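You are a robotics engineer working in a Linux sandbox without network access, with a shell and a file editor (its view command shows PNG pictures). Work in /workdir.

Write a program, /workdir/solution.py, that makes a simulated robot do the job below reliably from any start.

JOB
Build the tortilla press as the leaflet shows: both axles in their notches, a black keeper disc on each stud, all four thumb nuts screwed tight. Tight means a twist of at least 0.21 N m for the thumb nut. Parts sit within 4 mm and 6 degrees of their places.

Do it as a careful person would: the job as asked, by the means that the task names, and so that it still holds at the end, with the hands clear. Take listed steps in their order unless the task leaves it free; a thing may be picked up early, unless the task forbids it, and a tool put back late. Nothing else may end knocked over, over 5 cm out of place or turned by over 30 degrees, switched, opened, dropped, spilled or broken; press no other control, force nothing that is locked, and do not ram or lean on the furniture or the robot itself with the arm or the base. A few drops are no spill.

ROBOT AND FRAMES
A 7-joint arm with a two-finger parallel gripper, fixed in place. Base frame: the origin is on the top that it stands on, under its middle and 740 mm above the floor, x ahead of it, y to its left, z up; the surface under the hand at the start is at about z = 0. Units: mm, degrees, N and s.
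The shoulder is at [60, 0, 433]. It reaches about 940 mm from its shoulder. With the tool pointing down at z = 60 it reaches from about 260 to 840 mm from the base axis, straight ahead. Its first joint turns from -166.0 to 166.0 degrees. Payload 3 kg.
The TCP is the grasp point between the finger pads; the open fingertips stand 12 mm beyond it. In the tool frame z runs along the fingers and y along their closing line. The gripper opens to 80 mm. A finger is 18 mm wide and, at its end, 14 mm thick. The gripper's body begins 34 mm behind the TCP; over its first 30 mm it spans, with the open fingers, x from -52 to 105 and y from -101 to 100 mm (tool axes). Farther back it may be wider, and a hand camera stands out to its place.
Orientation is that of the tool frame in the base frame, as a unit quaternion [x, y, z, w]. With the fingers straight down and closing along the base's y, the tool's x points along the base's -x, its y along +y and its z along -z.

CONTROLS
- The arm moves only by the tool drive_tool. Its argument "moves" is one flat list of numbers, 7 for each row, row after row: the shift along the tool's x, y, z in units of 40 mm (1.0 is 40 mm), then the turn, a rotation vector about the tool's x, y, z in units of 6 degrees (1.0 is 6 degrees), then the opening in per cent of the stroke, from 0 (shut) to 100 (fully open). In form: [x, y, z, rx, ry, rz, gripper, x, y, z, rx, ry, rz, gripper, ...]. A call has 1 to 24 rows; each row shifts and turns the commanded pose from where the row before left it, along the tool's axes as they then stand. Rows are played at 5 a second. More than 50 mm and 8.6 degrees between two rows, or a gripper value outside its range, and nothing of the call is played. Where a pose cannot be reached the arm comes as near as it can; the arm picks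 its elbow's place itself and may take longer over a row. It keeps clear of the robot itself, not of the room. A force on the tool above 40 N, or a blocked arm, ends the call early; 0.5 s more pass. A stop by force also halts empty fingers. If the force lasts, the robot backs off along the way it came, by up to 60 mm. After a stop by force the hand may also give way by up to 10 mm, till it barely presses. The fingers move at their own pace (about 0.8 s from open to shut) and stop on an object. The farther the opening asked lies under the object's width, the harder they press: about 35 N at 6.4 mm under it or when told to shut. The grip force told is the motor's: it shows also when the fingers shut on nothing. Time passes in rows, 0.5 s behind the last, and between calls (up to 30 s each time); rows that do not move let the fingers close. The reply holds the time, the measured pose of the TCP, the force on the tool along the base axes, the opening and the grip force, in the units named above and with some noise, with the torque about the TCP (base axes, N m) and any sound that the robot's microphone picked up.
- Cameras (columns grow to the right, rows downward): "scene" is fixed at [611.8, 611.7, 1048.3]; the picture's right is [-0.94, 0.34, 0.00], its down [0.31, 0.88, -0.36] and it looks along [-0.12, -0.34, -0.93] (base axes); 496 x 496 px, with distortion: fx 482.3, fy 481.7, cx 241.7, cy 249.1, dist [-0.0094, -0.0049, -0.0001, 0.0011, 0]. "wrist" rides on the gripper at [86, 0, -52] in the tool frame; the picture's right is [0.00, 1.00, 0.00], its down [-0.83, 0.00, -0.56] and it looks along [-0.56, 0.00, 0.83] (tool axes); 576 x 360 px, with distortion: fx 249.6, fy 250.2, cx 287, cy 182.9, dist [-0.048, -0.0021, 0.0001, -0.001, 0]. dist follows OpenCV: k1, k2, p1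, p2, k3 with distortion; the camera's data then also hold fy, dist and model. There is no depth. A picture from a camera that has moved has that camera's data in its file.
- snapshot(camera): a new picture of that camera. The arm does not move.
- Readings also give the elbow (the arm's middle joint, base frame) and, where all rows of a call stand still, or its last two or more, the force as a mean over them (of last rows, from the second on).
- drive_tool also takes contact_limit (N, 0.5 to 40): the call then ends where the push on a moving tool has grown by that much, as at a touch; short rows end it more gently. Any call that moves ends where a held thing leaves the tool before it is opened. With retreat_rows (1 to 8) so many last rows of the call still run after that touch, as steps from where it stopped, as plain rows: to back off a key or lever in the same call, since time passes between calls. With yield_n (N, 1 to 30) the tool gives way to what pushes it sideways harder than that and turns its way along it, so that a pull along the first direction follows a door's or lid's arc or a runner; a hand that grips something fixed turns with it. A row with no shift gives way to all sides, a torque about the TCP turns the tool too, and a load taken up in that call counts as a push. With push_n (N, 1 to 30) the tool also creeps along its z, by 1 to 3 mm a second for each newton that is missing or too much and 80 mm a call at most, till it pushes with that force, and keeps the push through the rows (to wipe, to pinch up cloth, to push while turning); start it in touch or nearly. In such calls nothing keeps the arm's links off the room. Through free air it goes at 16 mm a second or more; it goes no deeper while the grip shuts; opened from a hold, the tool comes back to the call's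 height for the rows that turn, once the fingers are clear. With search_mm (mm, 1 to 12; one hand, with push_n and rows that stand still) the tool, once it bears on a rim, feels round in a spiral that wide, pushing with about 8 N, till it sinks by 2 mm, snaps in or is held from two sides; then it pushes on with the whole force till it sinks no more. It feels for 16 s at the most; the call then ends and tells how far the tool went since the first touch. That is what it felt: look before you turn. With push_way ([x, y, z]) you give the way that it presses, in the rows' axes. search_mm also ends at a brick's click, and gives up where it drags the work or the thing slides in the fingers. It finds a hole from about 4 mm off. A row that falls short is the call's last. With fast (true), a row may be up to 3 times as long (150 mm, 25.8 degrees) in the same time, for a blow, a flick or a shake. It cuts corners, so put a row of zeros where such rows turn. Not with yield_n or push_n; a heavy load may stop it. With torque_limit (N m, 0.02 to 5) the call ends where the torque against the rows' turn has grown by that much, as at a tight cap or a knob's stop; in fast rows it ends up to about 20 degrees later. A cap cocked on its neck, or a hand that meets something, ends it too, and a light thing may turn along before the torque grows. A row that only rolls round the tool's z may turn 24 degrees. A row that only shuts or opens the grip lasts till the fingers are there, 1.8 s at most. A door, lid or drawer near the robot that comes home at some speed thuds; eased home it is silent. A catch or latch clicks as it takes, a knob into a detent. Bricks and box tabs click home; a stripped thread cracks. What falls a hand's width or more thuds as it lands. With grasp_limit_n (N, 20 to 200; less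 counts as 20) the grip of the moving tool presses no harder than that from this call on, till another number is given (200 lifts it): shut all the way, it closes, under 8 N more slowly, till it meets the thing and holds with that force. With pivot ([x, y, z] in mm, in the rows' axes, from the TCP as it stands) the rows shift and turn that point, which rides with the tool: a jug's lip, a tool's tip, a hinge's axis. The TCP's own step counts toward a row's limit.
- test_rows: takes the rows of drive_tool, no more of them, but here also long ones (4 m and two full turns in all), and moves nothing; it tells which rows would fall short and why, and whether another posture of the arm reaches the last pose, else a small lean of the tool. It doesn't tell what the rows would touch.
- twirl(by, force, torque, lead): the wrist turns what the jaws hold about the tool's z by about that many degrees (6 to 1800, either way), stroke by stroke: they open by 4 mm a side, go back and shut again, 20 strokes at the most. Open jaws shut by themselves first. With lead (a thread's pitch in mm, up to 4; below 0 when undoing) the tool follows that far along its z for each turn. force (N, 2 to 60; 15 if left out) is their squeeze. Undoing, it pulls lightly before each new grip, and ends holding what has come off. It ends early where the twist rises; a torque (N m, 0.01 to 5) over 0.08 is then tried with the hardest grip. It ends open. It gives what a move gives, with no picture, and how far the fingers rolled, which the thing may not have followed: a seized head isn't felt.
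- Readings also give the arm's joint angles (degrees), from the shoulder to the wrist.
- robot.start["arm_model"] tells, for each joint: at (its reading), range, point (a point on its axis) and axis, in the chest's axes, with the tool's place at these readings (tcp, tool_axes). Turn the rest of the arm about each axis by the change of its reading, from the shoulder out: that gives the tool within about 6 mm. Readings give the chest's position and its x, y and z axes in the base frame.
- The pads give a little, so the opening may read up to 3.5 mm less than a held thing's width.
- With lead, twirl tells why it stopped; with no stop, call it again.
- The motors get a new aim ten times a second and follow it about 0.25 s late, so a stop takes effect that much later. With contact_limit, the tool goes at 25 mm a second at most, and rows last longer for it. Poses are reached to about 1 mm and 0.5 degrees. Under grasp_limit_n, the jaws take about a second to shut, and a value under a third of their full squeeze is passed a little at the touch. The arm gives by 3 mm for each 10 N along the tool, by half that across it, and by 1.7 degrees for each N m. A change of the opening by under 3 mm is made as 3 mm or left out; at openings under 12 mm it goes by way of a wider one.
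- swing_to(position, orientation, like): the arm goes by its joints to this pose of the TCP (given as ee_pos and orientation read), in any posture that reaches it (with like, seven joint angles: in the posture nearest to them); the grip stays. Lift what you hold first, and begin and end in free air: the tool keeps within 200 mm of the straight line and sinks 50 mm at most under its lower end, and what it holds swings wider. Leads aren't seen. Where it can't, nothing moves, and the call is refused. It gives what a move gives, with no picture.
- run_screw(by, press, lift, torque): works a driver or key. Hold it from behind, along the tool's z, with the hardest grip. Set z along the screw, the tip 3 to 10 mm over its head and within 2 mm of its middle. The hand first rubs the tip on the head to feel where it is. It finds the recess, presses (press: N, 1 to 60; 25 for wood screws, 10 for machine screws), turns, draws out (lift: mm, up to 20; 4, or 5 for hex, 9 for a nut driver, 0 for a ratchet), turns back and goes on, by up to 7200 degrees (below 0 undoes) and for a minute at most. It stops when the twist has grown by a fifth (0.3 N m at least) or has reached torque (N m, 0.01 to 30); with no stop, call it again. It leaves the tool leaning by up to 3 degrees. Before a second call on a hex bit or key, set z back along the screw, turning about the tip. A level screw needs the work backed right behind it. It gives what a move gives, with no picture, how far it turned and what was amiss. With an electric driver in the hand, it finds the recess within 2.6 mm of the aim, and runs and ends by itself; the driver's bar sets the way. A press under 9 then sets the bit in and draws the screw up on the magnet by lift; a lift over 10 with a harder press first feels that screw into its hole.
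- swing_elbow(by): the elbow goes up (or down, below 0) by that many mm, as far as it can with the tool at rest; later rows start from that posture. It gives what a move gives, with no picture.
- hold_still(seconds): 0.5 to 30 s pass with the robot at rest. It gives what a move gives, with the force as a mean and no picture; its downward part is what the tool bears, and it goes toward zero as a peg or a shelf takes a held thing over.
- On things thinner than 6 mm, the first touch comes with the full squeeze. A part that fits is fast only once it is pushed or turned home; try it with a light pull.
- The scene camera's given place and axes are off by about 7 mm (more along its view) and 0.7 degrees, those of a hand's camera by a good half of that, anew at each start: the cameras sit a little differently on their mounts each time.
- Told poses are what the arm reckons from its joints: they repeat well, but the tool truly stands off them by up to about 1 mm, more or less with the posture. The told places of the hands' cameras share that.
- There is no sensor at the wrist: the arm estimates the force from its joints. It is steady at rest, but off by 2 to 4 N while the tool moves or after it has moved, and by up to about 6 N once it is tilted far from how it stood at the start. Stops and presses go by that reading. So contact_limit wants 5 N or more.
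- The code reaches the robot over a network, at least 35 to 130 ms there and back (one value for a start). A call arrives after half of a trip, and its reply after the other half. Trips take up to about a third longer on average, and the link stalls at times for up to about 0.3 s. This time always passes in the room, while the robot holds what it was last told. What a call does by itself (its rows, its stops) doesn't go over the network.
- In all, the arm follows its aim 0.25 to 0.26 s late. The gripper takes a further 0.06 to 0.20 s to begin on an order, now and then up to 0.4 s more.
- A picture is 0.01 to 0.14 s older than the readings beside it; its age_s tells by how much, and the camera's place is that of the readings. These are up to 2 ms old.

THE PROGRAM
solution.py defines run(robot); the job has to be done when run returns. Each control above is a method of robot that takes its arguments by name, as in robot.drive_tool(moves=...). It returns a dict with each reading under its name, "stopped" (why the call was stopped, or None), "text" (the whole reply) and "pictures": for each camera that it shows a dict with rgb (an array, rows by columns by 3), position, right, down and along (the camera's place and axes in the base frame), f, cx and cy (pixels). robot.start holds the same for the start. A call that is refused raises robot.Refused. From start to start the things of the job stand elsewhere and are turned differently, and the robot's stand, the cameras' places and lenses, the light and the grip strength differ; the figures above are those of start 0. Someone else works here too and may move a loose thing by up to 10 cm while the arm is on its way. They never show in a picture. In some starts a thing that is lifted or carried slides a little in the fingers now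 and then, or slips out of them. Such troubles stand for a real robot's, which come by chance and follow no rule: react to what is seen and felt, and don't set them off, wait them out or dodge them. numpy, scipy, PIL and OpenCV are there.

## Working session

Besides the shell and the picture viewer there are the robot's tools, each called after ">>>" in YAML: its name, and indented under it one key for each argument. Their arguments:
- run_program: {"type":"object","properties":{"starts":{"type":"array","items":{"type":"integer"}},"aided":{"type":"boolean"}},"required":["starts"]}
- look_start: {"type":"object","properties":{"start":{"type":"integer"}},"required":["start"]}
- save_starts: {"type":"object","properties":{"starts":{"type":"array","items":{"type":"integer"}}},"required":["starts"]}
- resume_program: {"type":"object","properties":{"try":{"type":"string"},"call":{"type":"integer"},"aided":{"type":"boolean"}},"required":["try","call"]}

Start 0 reads:
t: 0.0
ee_pos: [165.1, 417.3, 346.9]
orientation: [0.001, 1.0, 0.001, 0.0]
force: [0.0, 0.0, 0.0]
ft_torque: [0.0, 0.0, 0.0]
finger_gap: 79.9
gripper_force: 0.0
joint angles: [74.1, -13.3, 1.7, 147.0, 0.6, 46.3, 75.5]
elbow: [60.1, 8.0, 760.0]
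chest position: [-0.2, -0.1, 433.0]
chest axes: [[1.0, 0.0, 0.0], [0.0, 1.0, 0.0], [0.0, 0.0, 1.0]]
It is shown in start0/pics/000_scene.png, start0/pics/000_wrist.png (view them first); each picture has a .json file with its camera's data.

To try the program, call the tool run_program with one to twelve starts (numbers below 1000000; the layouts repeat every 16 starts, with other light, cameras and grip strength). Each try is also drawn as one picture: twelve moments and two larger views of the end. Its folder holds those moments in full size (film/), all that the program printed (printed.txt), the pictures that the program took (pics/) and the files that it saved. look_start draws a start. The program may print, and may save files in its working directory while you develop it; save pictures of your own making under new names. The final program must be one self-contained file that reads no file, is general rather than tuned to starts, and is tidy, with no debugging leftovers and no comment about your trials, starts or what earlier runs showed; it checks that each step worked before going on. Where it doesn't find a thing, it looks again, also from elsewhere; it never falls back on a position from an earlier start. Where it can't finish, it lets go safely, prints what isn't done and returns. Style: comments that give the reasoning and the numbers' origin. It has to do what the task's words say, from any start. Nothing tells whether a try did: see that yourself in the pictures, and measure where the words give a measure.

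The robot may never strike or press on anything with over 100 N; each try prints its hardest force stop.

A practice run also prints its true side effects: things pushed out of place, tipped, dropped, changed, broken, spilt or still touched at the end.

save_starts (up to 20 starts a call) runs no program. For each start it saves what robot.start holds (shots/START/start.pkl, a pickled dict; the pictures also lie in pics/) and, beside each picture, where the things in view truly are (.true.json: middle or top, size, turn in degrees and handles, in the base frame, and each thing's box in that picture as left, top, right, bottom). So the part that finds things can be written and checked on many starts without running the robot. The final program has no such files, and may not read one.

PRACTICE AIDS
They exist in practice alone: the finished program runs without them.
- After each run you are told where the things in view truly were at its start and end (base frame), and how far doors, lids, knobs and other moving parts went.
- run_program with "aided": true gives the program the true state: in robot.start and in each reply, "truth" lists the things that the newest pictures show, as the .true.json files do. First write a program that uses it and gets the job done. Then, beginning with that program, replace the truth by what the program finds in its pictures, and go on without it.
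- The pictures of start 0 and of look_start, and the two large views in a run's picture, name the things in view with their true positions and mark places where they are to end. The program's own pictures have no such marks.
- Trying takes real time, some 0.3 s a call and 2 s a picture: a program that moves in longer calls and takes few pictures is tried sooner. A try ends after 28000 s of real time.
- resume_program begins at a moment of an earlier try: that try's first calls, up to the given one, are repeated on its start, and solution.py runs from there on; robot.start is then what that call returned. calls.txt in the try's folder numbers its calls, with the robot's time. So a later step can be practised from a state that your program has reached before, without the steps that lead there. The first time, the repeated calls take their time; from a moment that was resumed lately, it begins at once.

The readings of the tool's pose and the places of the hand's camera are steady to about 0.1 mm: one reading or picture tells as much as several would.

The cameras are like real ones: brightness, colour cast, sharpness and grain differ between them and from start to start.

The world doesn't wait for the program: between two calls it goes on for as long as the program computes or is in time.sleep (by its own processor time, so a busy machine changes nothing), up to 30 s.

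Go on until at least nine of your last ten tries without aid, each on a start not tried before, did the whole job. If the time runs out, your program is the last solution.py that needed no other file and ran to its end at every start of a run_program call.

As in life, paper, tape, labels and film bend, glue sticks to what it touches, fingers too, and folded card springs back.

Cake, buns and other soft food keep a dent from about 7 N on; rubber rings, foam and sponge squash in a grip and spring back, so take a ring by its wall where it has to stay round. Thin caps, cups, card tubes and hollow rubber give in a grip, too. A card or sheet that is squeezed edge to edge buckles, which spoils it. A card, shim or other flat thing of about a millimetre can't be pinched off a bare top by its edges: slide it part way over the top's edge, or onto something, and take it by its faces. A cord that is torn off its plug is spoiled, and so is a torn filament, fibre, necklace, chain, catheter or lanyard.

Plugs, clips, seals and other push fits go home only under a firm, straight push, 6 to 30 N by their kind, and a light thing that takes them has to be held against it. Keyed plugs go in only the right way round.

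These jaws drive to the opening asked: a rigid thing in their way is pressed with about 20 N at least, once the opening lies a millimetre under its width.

```bash
cd /workdir; ls -laR . | head -50; nproc; free -g; python3 -c "import cv2, numpy, scipy; print(cv2.__version__, numpy.__version__, scipy.__version__)"; for f in start0/pics/*.json; do echo $f; cat $f; done
```

```text
.:
total 16
drwxr-xr-x  4 agent agent 4096 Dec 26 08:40 .
drwxr-xr-x 22 root  root  4096 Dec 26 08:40 ..
drwxr-xr-x  2 agent agent 4096 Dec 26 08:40 pics
drwxr-xr-x  3 agent agent 4096 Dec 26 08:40 start0

./pics:
total 8
drwxr-xr-x 2 agent agent 4096 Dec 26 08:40 .
drwxr-xr-x 4 agent agent 4096 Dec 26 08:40 ..

./start0:
total 12
drwxr-xr-x 3 agent agent 4096 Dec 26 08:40 .
drwxr-xr-x 4 agent agent 4096 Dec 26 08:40 ..
drwxr-xr-x 2 agent agent 4096 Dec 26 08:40 pics

./start0/pics:
total 640
drwxr-xr-x 2 agent agent   4096 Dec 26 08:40 .
drwxr-xr-x 3 agent agent   4096 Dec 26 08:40 ..
-rw-r--r-- 1 agent agent    275 Jan  1  1970 000_scene.json
-rw-r--r-- 1 agent agent 367701 Jan  1  1970 000_scene.png
-rw-r--r-- 1 agent agent    269 Jan  1  1970 000_wrist.json
-rw-r--r-- 1 agent agent 270276 Jan  1  1970 000_wrist.png
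2
               total        used        free      shared  buff/cache   available
Mem:               3           0           3           0           0           3
Swap:              0           0           0
4.12.0 2.3.5 1.16.1
start0/pics/000_scene.json
{"position": [611.8, 611.7, 1048.3], "right": [-0.942, 0.3356, 0.0], "down": [0.3126, 0.8775, -0.3637], "along": [-0.1221, -0.3426, -0.9315], "f": 482.3, "cx": 241.7, "cy": 249.1, "fy": 481.7, "dist": [-0.0094, -0.0049, -0.0001, 0.0011, 0], "model": "radial", "age_s": 0.077}start0/pics/000_wrist.json
{"position": [78.0, 417.3, 399.1], "right": [0.0021, 1.0, 0.0032], "down": [0.8278, -0.0036, 0.5611], "along": [0.5611, 0.0014, -0.8278], "f": 249.6, "cx": 287.0, "cy": 182.9, "fy": 250.2, "dist": [-0.048, -0.0021, 0.0001, -0.001, 0], "model": "radial", "age_s": 0.044}
```

View /workdir/start0/pics/000_scene.png

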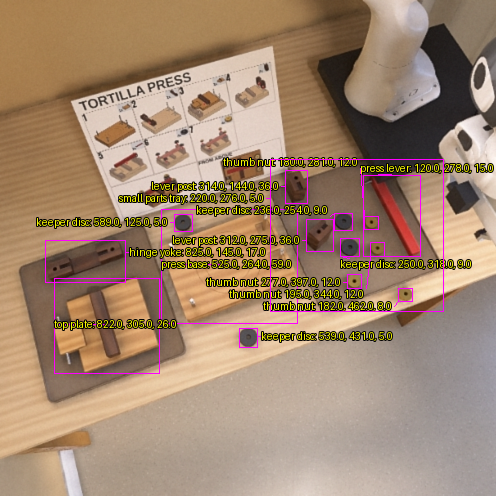

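View /workdir/start0/pics/000_wrist.png

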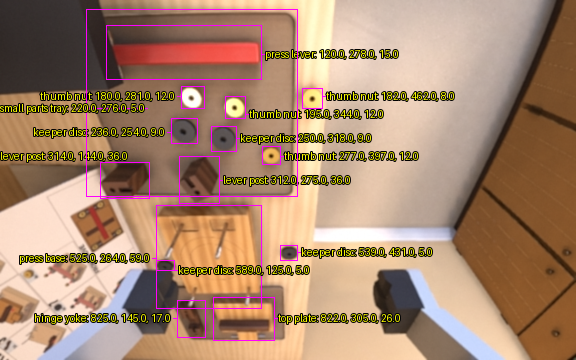

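>>> save_starts:
  starts: [0,1,2,3,4,5,6,7,8,9,10,11,12,13,14,15]

```text
shots/0: start.pkl, pics/000_scene.true.json, pics/000_wrist.true.json
shots/1: start.pkl, pics/000_scene.true.json, pics/000_wrist.true.json
shots/2: start.pkl, pics/000_scene.true.json, pics/000_wrist.true.json
shots/3: start.pkl, pics/000_scene.true.json, pics/000_wrist.true.json
shots/4: start.pkl, pics/000_scene.true.json, pics/000_wrist.true.json
shots/5: start.pkl, pics/000_scene.true.json, pics/000_wrist.true.json
shots/6: start.pkl, pics/000_scene.true.json, pics/000_wrist.true.json
shots/7: start.pkl, pics/000_scene.true.json, pics/000_wrist.true.json
shots/8: start.pkl, pics/000_scene.true.json, pics/000_wrist.true.json
shots/9: start.pkl, pics/000_scene.true.json, pics/000_wrist.true.json
shots/10: start.pkl, pics/000_scene.true.json, pics/000_wrist.true.json
shots/11: start.pkl, pics/000_scene.true.json, pics/000_wrist.true.json
shots/12: start.pkl, pics/000_scene.true.json, pics/000_wrist.true.json
shots/13: start.pkl, pics/000_scene.true.json, pics/000_wrist.true.json
shots/14: start.pkl, pics/000_scene.true.json, pics/000_wrist.true.json
shots/15: start.pkl, pics/000_scene.true.json, pics/000_wrist.true.json
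```

```bash
cd /workdir; ls -la shots/0 shots/0/pics; cat shots/0/pics/000_scene.true.json; echo; python3 -c "
import pickle
d=pickle.load(open('shots/0/start.pkl','rb'))
for k,v in d.items():
    if k=='pictures':
        for c,p in v.items(): print(c,{a:(b if a!='rgb' else b.shape) for a,b in p.items()})
    else: print(k,v)
"
python3 -c "
import cv2
im=cv2.imread('shots/0/pics/000_scene.png')
cv2.imwrite('/tmp/a.png',cv2.resize(im,None,fx=3,fy=3,interpolation=cv2.INTER_CUBIC))
"
```

```text
shots/0:
total 1344
drwxr-xr-x  3 agent agent    4096 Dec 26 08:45 .
drwxr-xr-x 18 agent agent    4096 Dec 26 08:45 ..
drwxr-xr-x  2 agent agent    4096 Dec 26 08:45 pics
-rw-r--r--  1 agent agent 1363018 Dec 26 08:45 start.pkl

shots/0/pics:
total 628
drwxr-xr-x 2 agent agent   4096 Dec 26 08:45 .
drwxr-xr-x 3 agent agent   4096 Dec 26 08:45 ..
-rw-r--r-- 1 agent agent    275 Jan  1  1970 000_scene.json
-rw-r--r-- 1 agent agent 360584 Jan  1  1970 000_scene.png
-rw-r--r-- 1 agent agent   2504 Jan  1  1970 000_scene.true.json
-rw-r--r-- 1 agent agent    269 Jan  1  1970 000_wrist.json
-rw-r--r-- 1 agent agent 252444 Jan  1  1970 000_wrist.png
-rw-r--r-- 1 agent agent   2498 Jan  1  1970 000_wrist.true.json
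{"time_s": 0.0, "things": [{"name": "press base", "centre": [525.0, 264.0, 59.0], "size": [256.0, 180.0, 117.0], "yaw": -178.0, "tilt": 0, "foot_top_z": [0.0, 117.0], "box": [161, 209, 297, 323]}, {"name": "hinge yoke", "centre": [825.0, 145.0, 17.0], "size": [36.0, 168.0, 26.0], "yaw": -89.0, "tilt": 0, "foot_top_z": [4.0, 30.0], "box": [45, 240, 125, 282]}, {"name": "top plate", "centre": [822.0, 305.0, 26.0], "size": [196.0, 160.0, 44.0], "yaw": -179.0, "tilt": 0, "foot_top_z": [4.0, 48.0], "box": [54, 278, 159, 373]}, {"name": "lever post", "centre": [314.0, 144.0, 36.0], "size": [32.0, 46.0, 64.0], "yaw": -180.0, "tilt": 0, "foot_top_z": [4.0, 68.0], "box": [285, 170, 307, 203]}, {"name": "lever post", "centre": [312.0, 275.0, 36.0], "size": [32.0, 46.0, 64.0], "yaw": -66.0, "tilt": 0, "foot_top_z": [4.0, 68.0], "box": [306, 219, 333, 251]}, {"name": "press lever", "centre": [120.0, 278.0, 15.0], "size": [216.0, 63.0, 22.0], "yaw": -90.0, "tilt": 0, "foot_top_z": [4.0, 26.0], "box": [363, 175, 420, 256]}, {"name": "keeper disc", "centre": [589.0, 125.0, 5.0], "size": [40.0, 40.0, 9.0], "yaw": -22.0, "tilt": 0, "foot_top_z": [0.0, 9.0], "box": [174, 214, 192, 231]}, {"name": "keeper disc", "centre": [236.0, 254.0, 9.0], "size": [40.0, 40.0, 9.0], "yaw": 7.0, "tilt": 0, "foot_top_z": [4.0, 13.0], "box": [334, 213, 352, 230]}, {"name": "keeper disc", "centre": [539.0, 431.0, 5.0], "size": [40.0, 40.0, 9.0], "yaw": -152.0, "tilt": 0, "foot_top_z": [0.0, 9.0], "box": [239, 328, 257, 347]}, {"name": "keeper disc", "centre": [250.0, 318.0, 9.0], "size": [40.0, 40.0, 9.0], "yaw": 180.0, "tilt": 0, "foot_top_z": [4.0, 13.0], "box": [340, 238, 359, 256]}, {"name": "thumb nut", "centre": [277.0, 397.0, 12.0], "size": [30.0, 30.0, 15.0], "yaw": 47.0, "tilt": 0, "foot_top_z": [4.0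, 19.0], "box": [347, 274, 361, 288]}, {"name": "thumb nut", "centre": [195.0, 344.0, 12.0], "size": [30.0, 30.0, 15.0], "yaw": 160.0, "tilt": 0, "foot_top_z": [4.0, 19.0], "box": [370, 242, 384, 256]}, {"name": "thumb nut", "centre": [182.0, 462.0, 8.0], "size": [30.0, 30.0, 15.0], "yaw": -38.0, "tilt": 0, "foot_top_z": [0.0, 15.0], "box": [398, 288, 412, 301]}, {"name": "thumb nut", "centre": [180.0, 281.0, 12.0], "size": [30.0, 30.0, 15.0], "yaw": 180.0, "tilt": 0, "foot_top_z": [4.0, 19.0], "box": [364, 216, 378, 229]}, {"name": "small parts tray", "centre": [220.0, 276.0, 5.0], "size": [300.0, 320.0, 9.0], "yaw": -180.0, "tilt": 0, "foot_top_z": [0.0, 9.0], "box": [270, 159, 443, 311]}]}
stopped None
text t: 0.0
ee_pos: [165.1, 417.3, 346.9]
orientation: [0.001, 1.0, 0.001, 0.0]
force: [0.0, 0.0, 0.0]
ft_torque: [0.0, 0.0, 0.0]
finger_gap: 79.9
gripper_force: 0.0
joint angles: [74.1, -13.3, 1.7, 147.0, 0.6, 46.3, 75.5]
elbow: [60.1, 8.0, 760.0]
chest position: [-0.2, -0.1, 433.0]
chest axes: [[1.0, 0.0, 0.0], [0.0, 1.0, 0.0], [0.0, 0.0, 1.0]]
t 0.0
ee_pos [165.1, 417.3, 346.9]
orientation [0.001, 1.0, 0.001, 0.0]
force [0.0, 0.0, 0.0]
ft_torque [0.0, 0.0, 0.0]
finger_gap 79.9
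gripper_force 0.0
joint angles [74.1, -13.3, 1.7, 147.0, 0.6, 46.3, 75.5]
elbow [60.1, 8.0, 760.0]
chest position [-0.2, -0.1, 433.0]
chest axes [[1.0, 0.0, 0.0], [0.0, 1.0, 0.0], [0.0, 0.0, 1.0]]
scene {'position': array([ 611.8,  611.7, 1048.3]), 'right': array([-0.942 ,  0.3356,  0.    ]), 'down': array([ 0.3126,  0.8775, -0.3637]), 'along': array([-0.1221, -0.3426, -0.9315]), 'f': 482.3, 'cx': 241.7, 'cy': 249.1, 'fy': 481.7, 'dist': array([-0.0094, -0.0049, -0.0001,  0.0011,  0.    ]), 'model': 'radial', 'age_s': 0.077, 'rgb': (496, 496, 3)}
wrist {'position': array([ 78. , 417.3, 399.1]), 'right': array([0.0021, 1.    , 0.0032]), 'down': array([ 0.8278, -0.0036,  0.5611]), 'along': array([ 0.5611,  0.0014, -0.8278]), 'f': 249.6, 'cx': 287.0, 'cy': 182.9, 'fy': 250.2, 'dist': array([-0.048 , -0.0021,  0.0001, -0.001 ,  0.    ]), 'model': 'radial', 'age_s': 0.044, 'rgb': (360, 576, 3)}
arm_model {'at': [74.11, -13.31, 1.74, 147.0, 0.58, 46.25, 75.47], 'range': [[-164.0, 164.0], [-99.0, 99.0], [-164.0, 164.0], [6.0, 174.0], [-164.0, 164.0], [-33.0, 179.0], [-209.0, 119.0]], 'point': [[60.0, 0.0, 0.0], [60.0, 0.0, 0.0], [40.1, -70.0, 307.5], [59.6, 7.9, 326.5], [143.1, 331.9, 120.9], [143.1, 331.9, 120.9], [165.2, 417.2, 14.0]], 'axis': [[0.0, 0.0, 1.0], [-0.9618, 0.2738, 0.0], [-0.063, -0.2215, 0.9731], [-0.9695, 0.2452, -0.007], [0.182, 0.6998, -0.6908], [-0.9677, 0.252, 0.0004], [-0.0001, 0.001, -1.0]], 'slides': [False, False, False, False, False, False, False], 'tcp': [165.2, 417.3, -86.0], 'tool_axes': [[-1.0, 0.0012, 0.0001], [0.0012, 1.0, 0.001], [-0.0001, 0.001, -1.0]]}
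```

View /tmp/a.png

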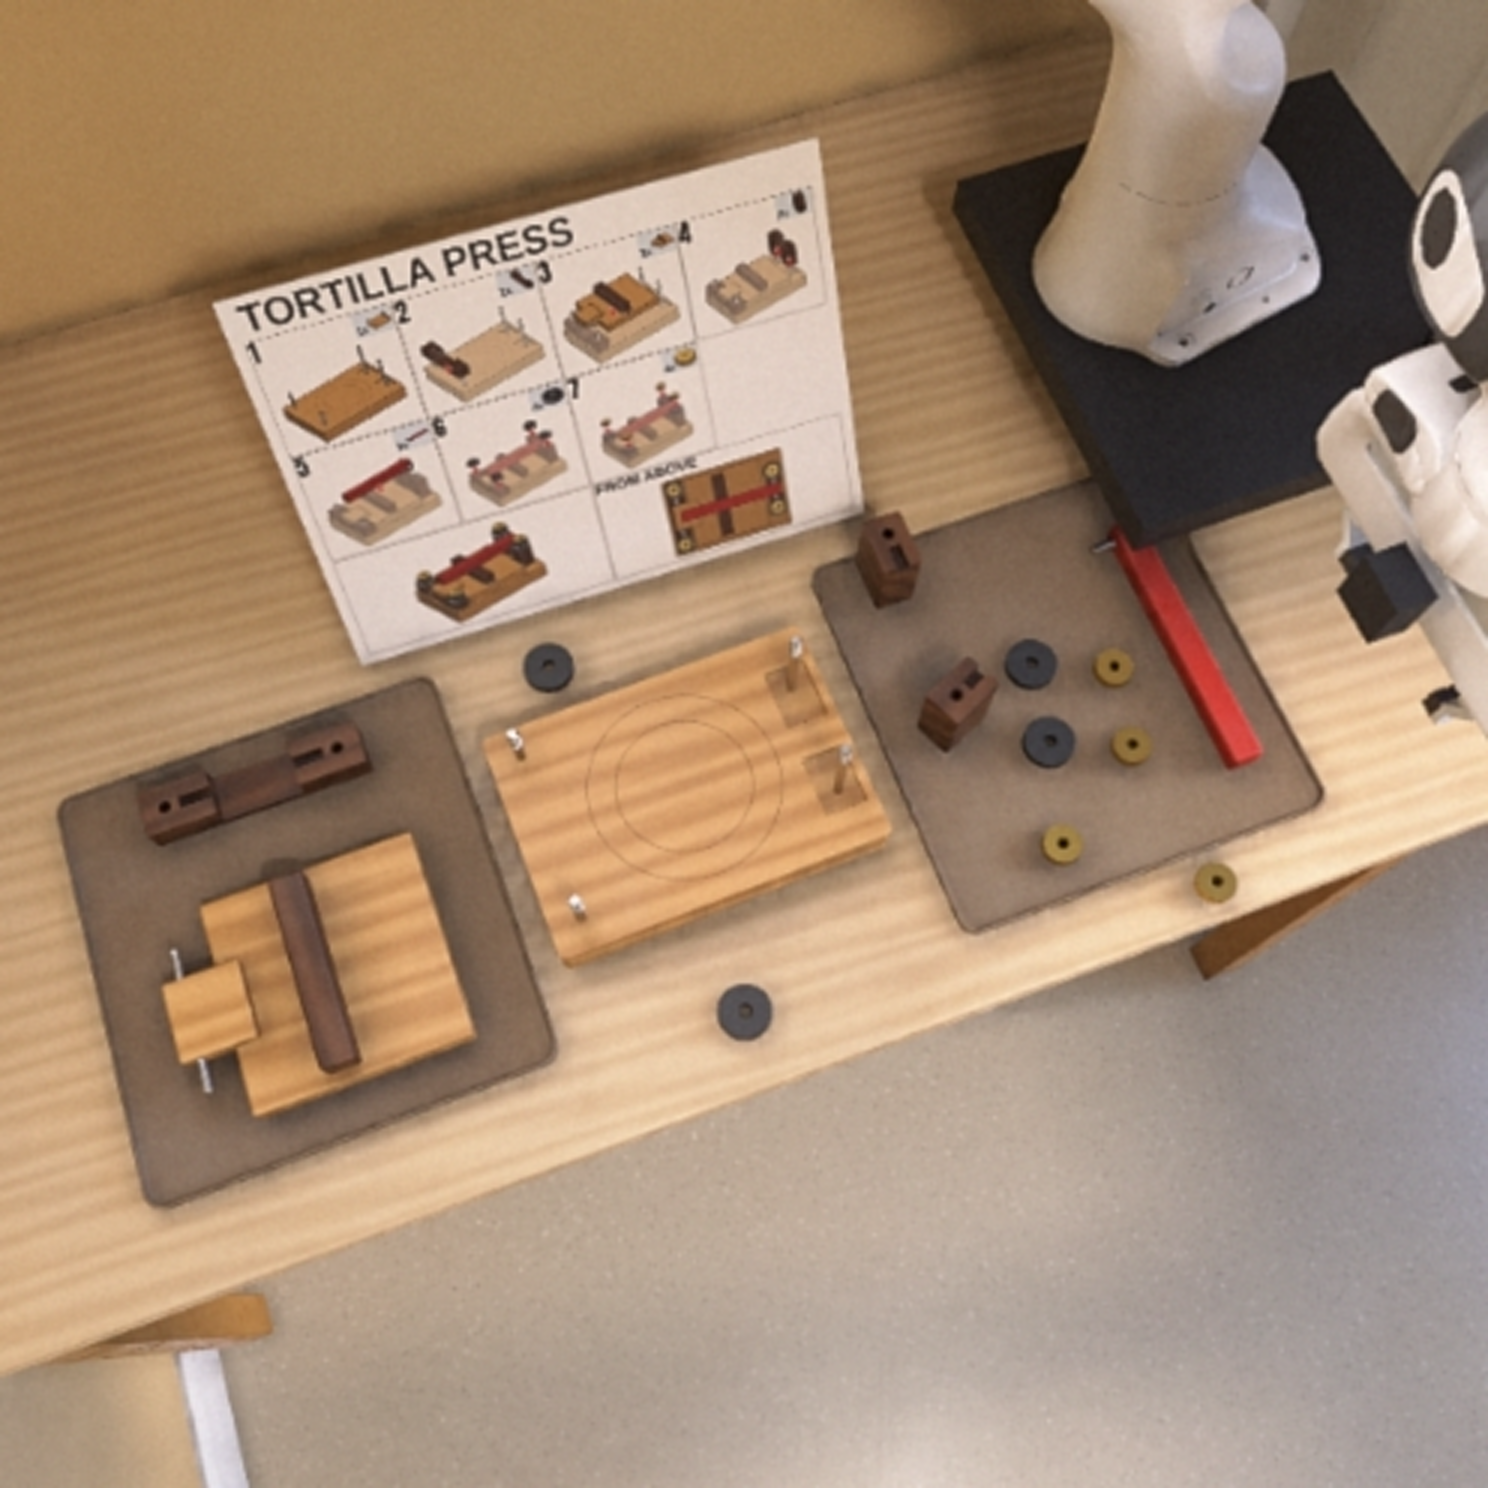

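```bash
cd /workdir; python3 -c "
import cv2, numpy as np, json
for g in range(4):
    ims=[]
    for s in range(4*g,4*g+4):
        im=cv2.imread(f'shots/{s}/pics/000_scene.png')
        im=cv2.resize(im,None,fx=1.6,fy=1.6,interpolation=cv2.INTER_CUBIC)
        cv2.putText(im,str(s),(10,30),0,1,(0,0,255),2)
        ims.append(im)
    h=max(i.shape[0] for i in ims); w=max(i.shape[1] for i in ims)
    ims=[cv2.copyMakeBorder(i,0,h-i.shape[0],0,w-i.shape[1],0) for i in ims]
    cv2.imwrite(f'/tmp/g{g}.png',np.vstack([np.hstack(ims[:2]),np.hstack(ims[2:])]))
for s in range(16):
    t=json.load(open(f'shots/{s}/pics/000_scene.true.json'))
    c=json.load(open(f'shots/{s}/pics/000_scene.json'))
    import pickle
    d=pickle.load(open(f'shots/{s}/start.pkl','rb'))
    print(s,c['position'],d['ee_pos'],d['chest position'], d['pictures']['scene']['rgb'].shape, d['pictures']['wrist']['rgb'].shape, d['pictures']['wrist']['f'])
    print('  ', '; '.join(f\"{x['name'].split()[-1]} {int(x['centre'][0])},{int(x['centre'][1])},{int(x['centre'][2])} y{int(x['yaw'])}\"+(f' t{x[\"tilt\"]}' if x['tilt'] else '') for x in t['things']))
"
```

```text
0 [611.8, 611.7, 1048.3] [165.1, 417.3, 346.9] [-0.2, -0.1, 433.0] (496, 496, 3) (360, 576, 3) 249.6
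   base 525,264,59 y-178; yoke 825,145,17 y-89; plate 822,305,26 y-179; post 314,144,36 y-180; post 312,275,36 y-66; lever 120,278,15 y-90; disc 589,125,5 y-22; disc 236,254,9 y7; disc 539,431,5 y-152; disc 250,318,9 y180; nut 277,397,12 y47; nut 195,344,12 y160; nut 182,462,8 y-38; nut 180,281,12 y180; tray 220,276,5 y-180
1 [1050.8, 579.4, 937.1] [188.7, 497.5, 322.6] [-0.0, -0.0, 433.2] (496, 496, 3) (360, 576, 3) 249.6
   base 521,381,59 y179; yoke 840,261,17 y-90; plate 786,412,26 y99; post 481,241,32 y-99; post 295,281,36 y45; lever 120,378,15 y-90; disc 442,527,5 y-130; disc 250,346,9 y-180; disc 23,449,5 y-150; disc 263,414,9 y57; nut 595,524,8 y-53; nut 514,543,8 y-78; nut 288,552,8 y-77; nut 180,381,12 y-180; tray 220,376,5 y-180
2 [1072.4, 685.4, 837.8] [473.3, 153.9, 341.8] [0.2, -0.1, 433.0] (496, 496, 3) (360, 576, 3) 249.6
   base 529,271,59 y-177; yoke 854,155,17 y-93; plate 863,315,26 y177; post 510,123,32 y90; post 4,354,32 y-166; lever 120,278,15 y-90; disc 339,293,9 y63; disc 250,246,9 y180; disc 340,364,9 y-53; disc 250,318,9 y180; nut 338,463,8 y-31; nut 454,425,8 y53; nut 377,98,8 y-168; nut 180,281,12 y180; leaflet 493,-49,133 y175; tray 220,276,5 y-180
3 [1002.5, 843.4, 873.4] [170.0, 455.0, 314.0] [0.2, -0.1, 433.0] (496, 496, 3) (360, 576, 3) 249.6
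   base 536,328,59 y180; yoke 836,209,17 y-89; plate 834,369,26 y-179; post 579,191,32 y146; post 235,241,36 y-83; lever 118,325,15 y-90; disc 296,506,5 y-154; disc 248,294,9 y-180; disc 342,439,9 y-4; disc 248,366,9 y-180; nut 405,485,8 y7; nut 500,486,8 y-76; nut 151,493,9 y120 t15; nut 178,328,12 y-180; tray 218,323,5 y-180
4 [-18.5, 836.9, 855.5] [-5.4, 552.9, 303.6] [-0.1, 0.0, 433.0] (496, 496, 3) (360, 576, 3) 249.6
   base 485,335,59 y-179; yoke 790,211,17 y-90; plate 790,371,26 y180; post 277,105,32 y-44; post 246,204,36 y128; lever 70,328,15 y-90; disc 276,326,9 y-149; disc 192,304,9 y127; disc 427,180,5 y82; disc 200,368,9 y180; nut 341,270,8 y2; nut 192,473,12 y-160; nut 246,512,8 y-85; nut 130,331,12 y180; tray 170,326,5 y-180
5 [11.3, 486.2, 941.1] [470.0, -50.8, 286.8] [0.0, 0.2, 433.0] (496, 496, 3) (360, 576, 3) 249.6
   base 524,278,59 y179; yoke 837,153,17 y-89; plate 859,318,26 y-128; post 313,195,36 y60; post 220,171,36 y-90; lever 120,278,15 y-90; disc 511,119,5 y-71; disc 250,246,9 y-180; disc 498,433,5 y-50; disc 250,318,9 y-180; nut 627,425,8 y179; nut 413,443,8 y-38; nut 323,270,12 y-166; nut 180,281,12 y-180; leaflet 540,-46,133 y-177
6 [-99.6, 529.6, 929.7] [487.1, 276.0, 321.1] [0.1, 0.2, 432.9] (496, 496, 3) (360, 576, 3) 249.6
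   base 480,314,59 y-174; yoke 798,207,17 y-88; plate 814,371,26 y-122; post 226,438,36 y22; post 254,271,36 y-8; lever 70,328,15 y-90; disc 371,474,5 y-23; disc 200,296,9 y180; disc 146,418,9 y-176; disc 200,368,9 y180; nut 194,217,12 y129; nut 433,490,8 y80; nut 234,515,8 y6; nut 130,331,12 y180; leaflet 495,5,133 y-174; tray 794,322,5 y-178
7 [935.1, -847.4, 926.3] [467.5, -130.2, 344.1] [-0.1, 0.1, 433.1] (496, 496, 3) (360, 576, 3) 249.6
   base 376,-430,59 y90; yoke 272,-729,17 y174; plate 428,-747,26 y169; post 242,-215,36 y-114; post 334,-248,36 y-73; lever 367,-24,15 y-179; disc 562,-260,5 y6; disc 336,-154,9 y91; disc 531,-387,5 y45; disc 408,-154,9 y91; nut 239,-409,8 y146; nut 551,-482,8 y81; nut 549,-120,8 y-155; nut 371,-84,12 y91; tray 366,-124,5 y91
8 [-209.7, 661.1, 852.0] [431.7, 355.8, 332.4] [-0.1, 0.0, 433.0] (496, 496, 3) (360, 576, 3) 249.6
   base 519,334,59 y86; yoke 780,190,17 y96; plate 802,365,26 y180; post 375,425,32 y40; post 222,220,36 y-26; lever 70,328,15 y-90; disc 365,315,5 y122; disc 200,296,9 y-180; disc 281,324,9 y-150; disc 200,368,9 y-180; nut -42,406,8 y153; nut 400,515,8 y109; nut 179,507,8 y52; nut 130,331,12 y-180; leaflet 454,14,133 y-178; tray 170,326,5 y-180
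9 [960.5, 726.0, 964.1] [112.0, 388.8, 304.8] [0.0, 0.1, 432.9] (496, 496, 3) (360, 576, 3) 249.6
   base 519,273,59 y-179; yoke 887,168,17 y64; plate 834,313,26 y176; post 553,442,32 y96; post 25,403,32 y136; lever 120,278,15 y-90; disc 297,175,9 y-30; disc 250,246,9 y180; disc 343,307,9 y-33; disc 250,318,9 y180; nut 315,419,12 y126; nut 437,407,8 y-52; nut 245,463,8 y135; nut 197,297,12 y173; tray 220,276,5 y-180
10 [-183.4, 947.1, 634.9] [46.7, 405.7, 279.9] [0.0, -0.0, 433.1] (496, 496, 3) (360, 576, 3) 249.6
   base 537,394,59 y176; yoke 854,252,17 y-91; plate 801,386,26 y88; post 334,437,36 y-92; post 280,162,32 y87; lever 120,378,15 y-90; disc 228,513,9 y81; disc 271,343,9 y86; disc 557,247,5 y-47; disc 250,418,9 y180; nut 465,244,8 y147; nut 277,570,8 y-83; nut 459,533,8 y151; nut 195,409,12 y-175; tray 220,376,5 y-180
11 [-193.3, 806.8, 1211.2] [537.3, 67.5, 299.2] [0.0, -0.1, 432.9] (496, 496, 3) (360, 576, 3) 249.6
   base 480,376,59 y180; yoke 768,257,17 y-91; plate 801,426,26 y-174; post 368,530,32 y-78; post 282,289,36 y35; lever 70,378,15 y-90; disc 407,241,5 y-126; disc 196,330,9 y-60; disc 68,561,5 y-177; disc 219,420,9 y107; nut 526,503,8 y133; nut 432,532,8 y61; nut 282,230,12 y-173; nut 138,406,12 y153; leaflet 501,88,133 y179
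12 [-193.2, 645.3, 866.3] [373.9, 334.8, 355.1] [-0.1, 0.1, 433.0] (496, 496, 3) (360, 576, 3) 249.6
   base 493,332,59 y-179; yoke 517,186,13 y-103; plate 825,357,26 y93; post 272,217,36 y38; post -36,274,32 y-95; lever 70,328,15 y-90; disc 386,185,5 y27; disc 200,296,9 y180; disc 549,472,5 y70; disc 212,373,9 y-103; nut 99,520,8 y-91; nut 436,464,8 y49; nut 282,409,12 y-6; nut 130,331,12 y180; tray 170,326,5 y-180; leaflet 436,28,133 y-180
13 [-298.2, 691.0, 658.1] [282.0, 373.0, 324.1] [0.1, -0.0, 433.1] (496, 496, 3) (360, 576, 3) 249.6
   base 431,337,59 y-175; yoke 792,226,17 y-108; plate 785,362,26 y-178; post 234,359,36 y-95; post 219,438,36 y119; lever 19,318,15 y-90; disc 235,237,9 y-37; disc 150,286,9 y-180; disc 410,481,5 y-124; disc 149,358,9 y-180; nut 326,493,8 y-33; nut 420,196,8 y76; nut 116,455,12 y168; nut 79,321,12 y-180; tray 119,316,5 y-180
14 [1251.7, -175.4, 883.5] [434.1, -83.0, 284.4] [0.0, -0.0, 433.0] (496, 496, 3) (360, 576, 3) 249.6
   base 627,-187,59 y-135; yoke 717,-500,17 y-133; plate 826,-382,26 y137; post 306,-107,36 y28; post 270,-34,36 y-135; lever 274,112,15 y-135; disc 589,-5,5 y168; disc 344,-2,9 y135; disc 435,-147,5 y89; disc 409,22,9 y-177; nut 388,-202,8 y19; nut 486,40,12 y-54; nut 508,150,8 y-120; nut 319,72,12 y135; tray 344,40,5 y135; leaflet 365,-434,133 y132
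15 [981.2, 746.5, 908.8] [85.0, 512.5, 265.8] [0.1, 0.1, 432.9] (496, 496, 3) (360, 576, 3) 249.6
   base 542,289,59 y180; yoke 867,169,17 y-87; plate 824,321,26 y-84; post 588,146,32 y9; post 457,123,32 y-84; lever 120,278,15 y-90; disc 247,398,9 y180; disc 250,246,9 y180; disc 640,441,5 y64; disc 250,318,9 y180; nut 468,435,8 y130; nut 190,459,8 y-19; nut 357,381,12 y-109; nut 180,281,12 y180; tray 220,276,5 y-180
```

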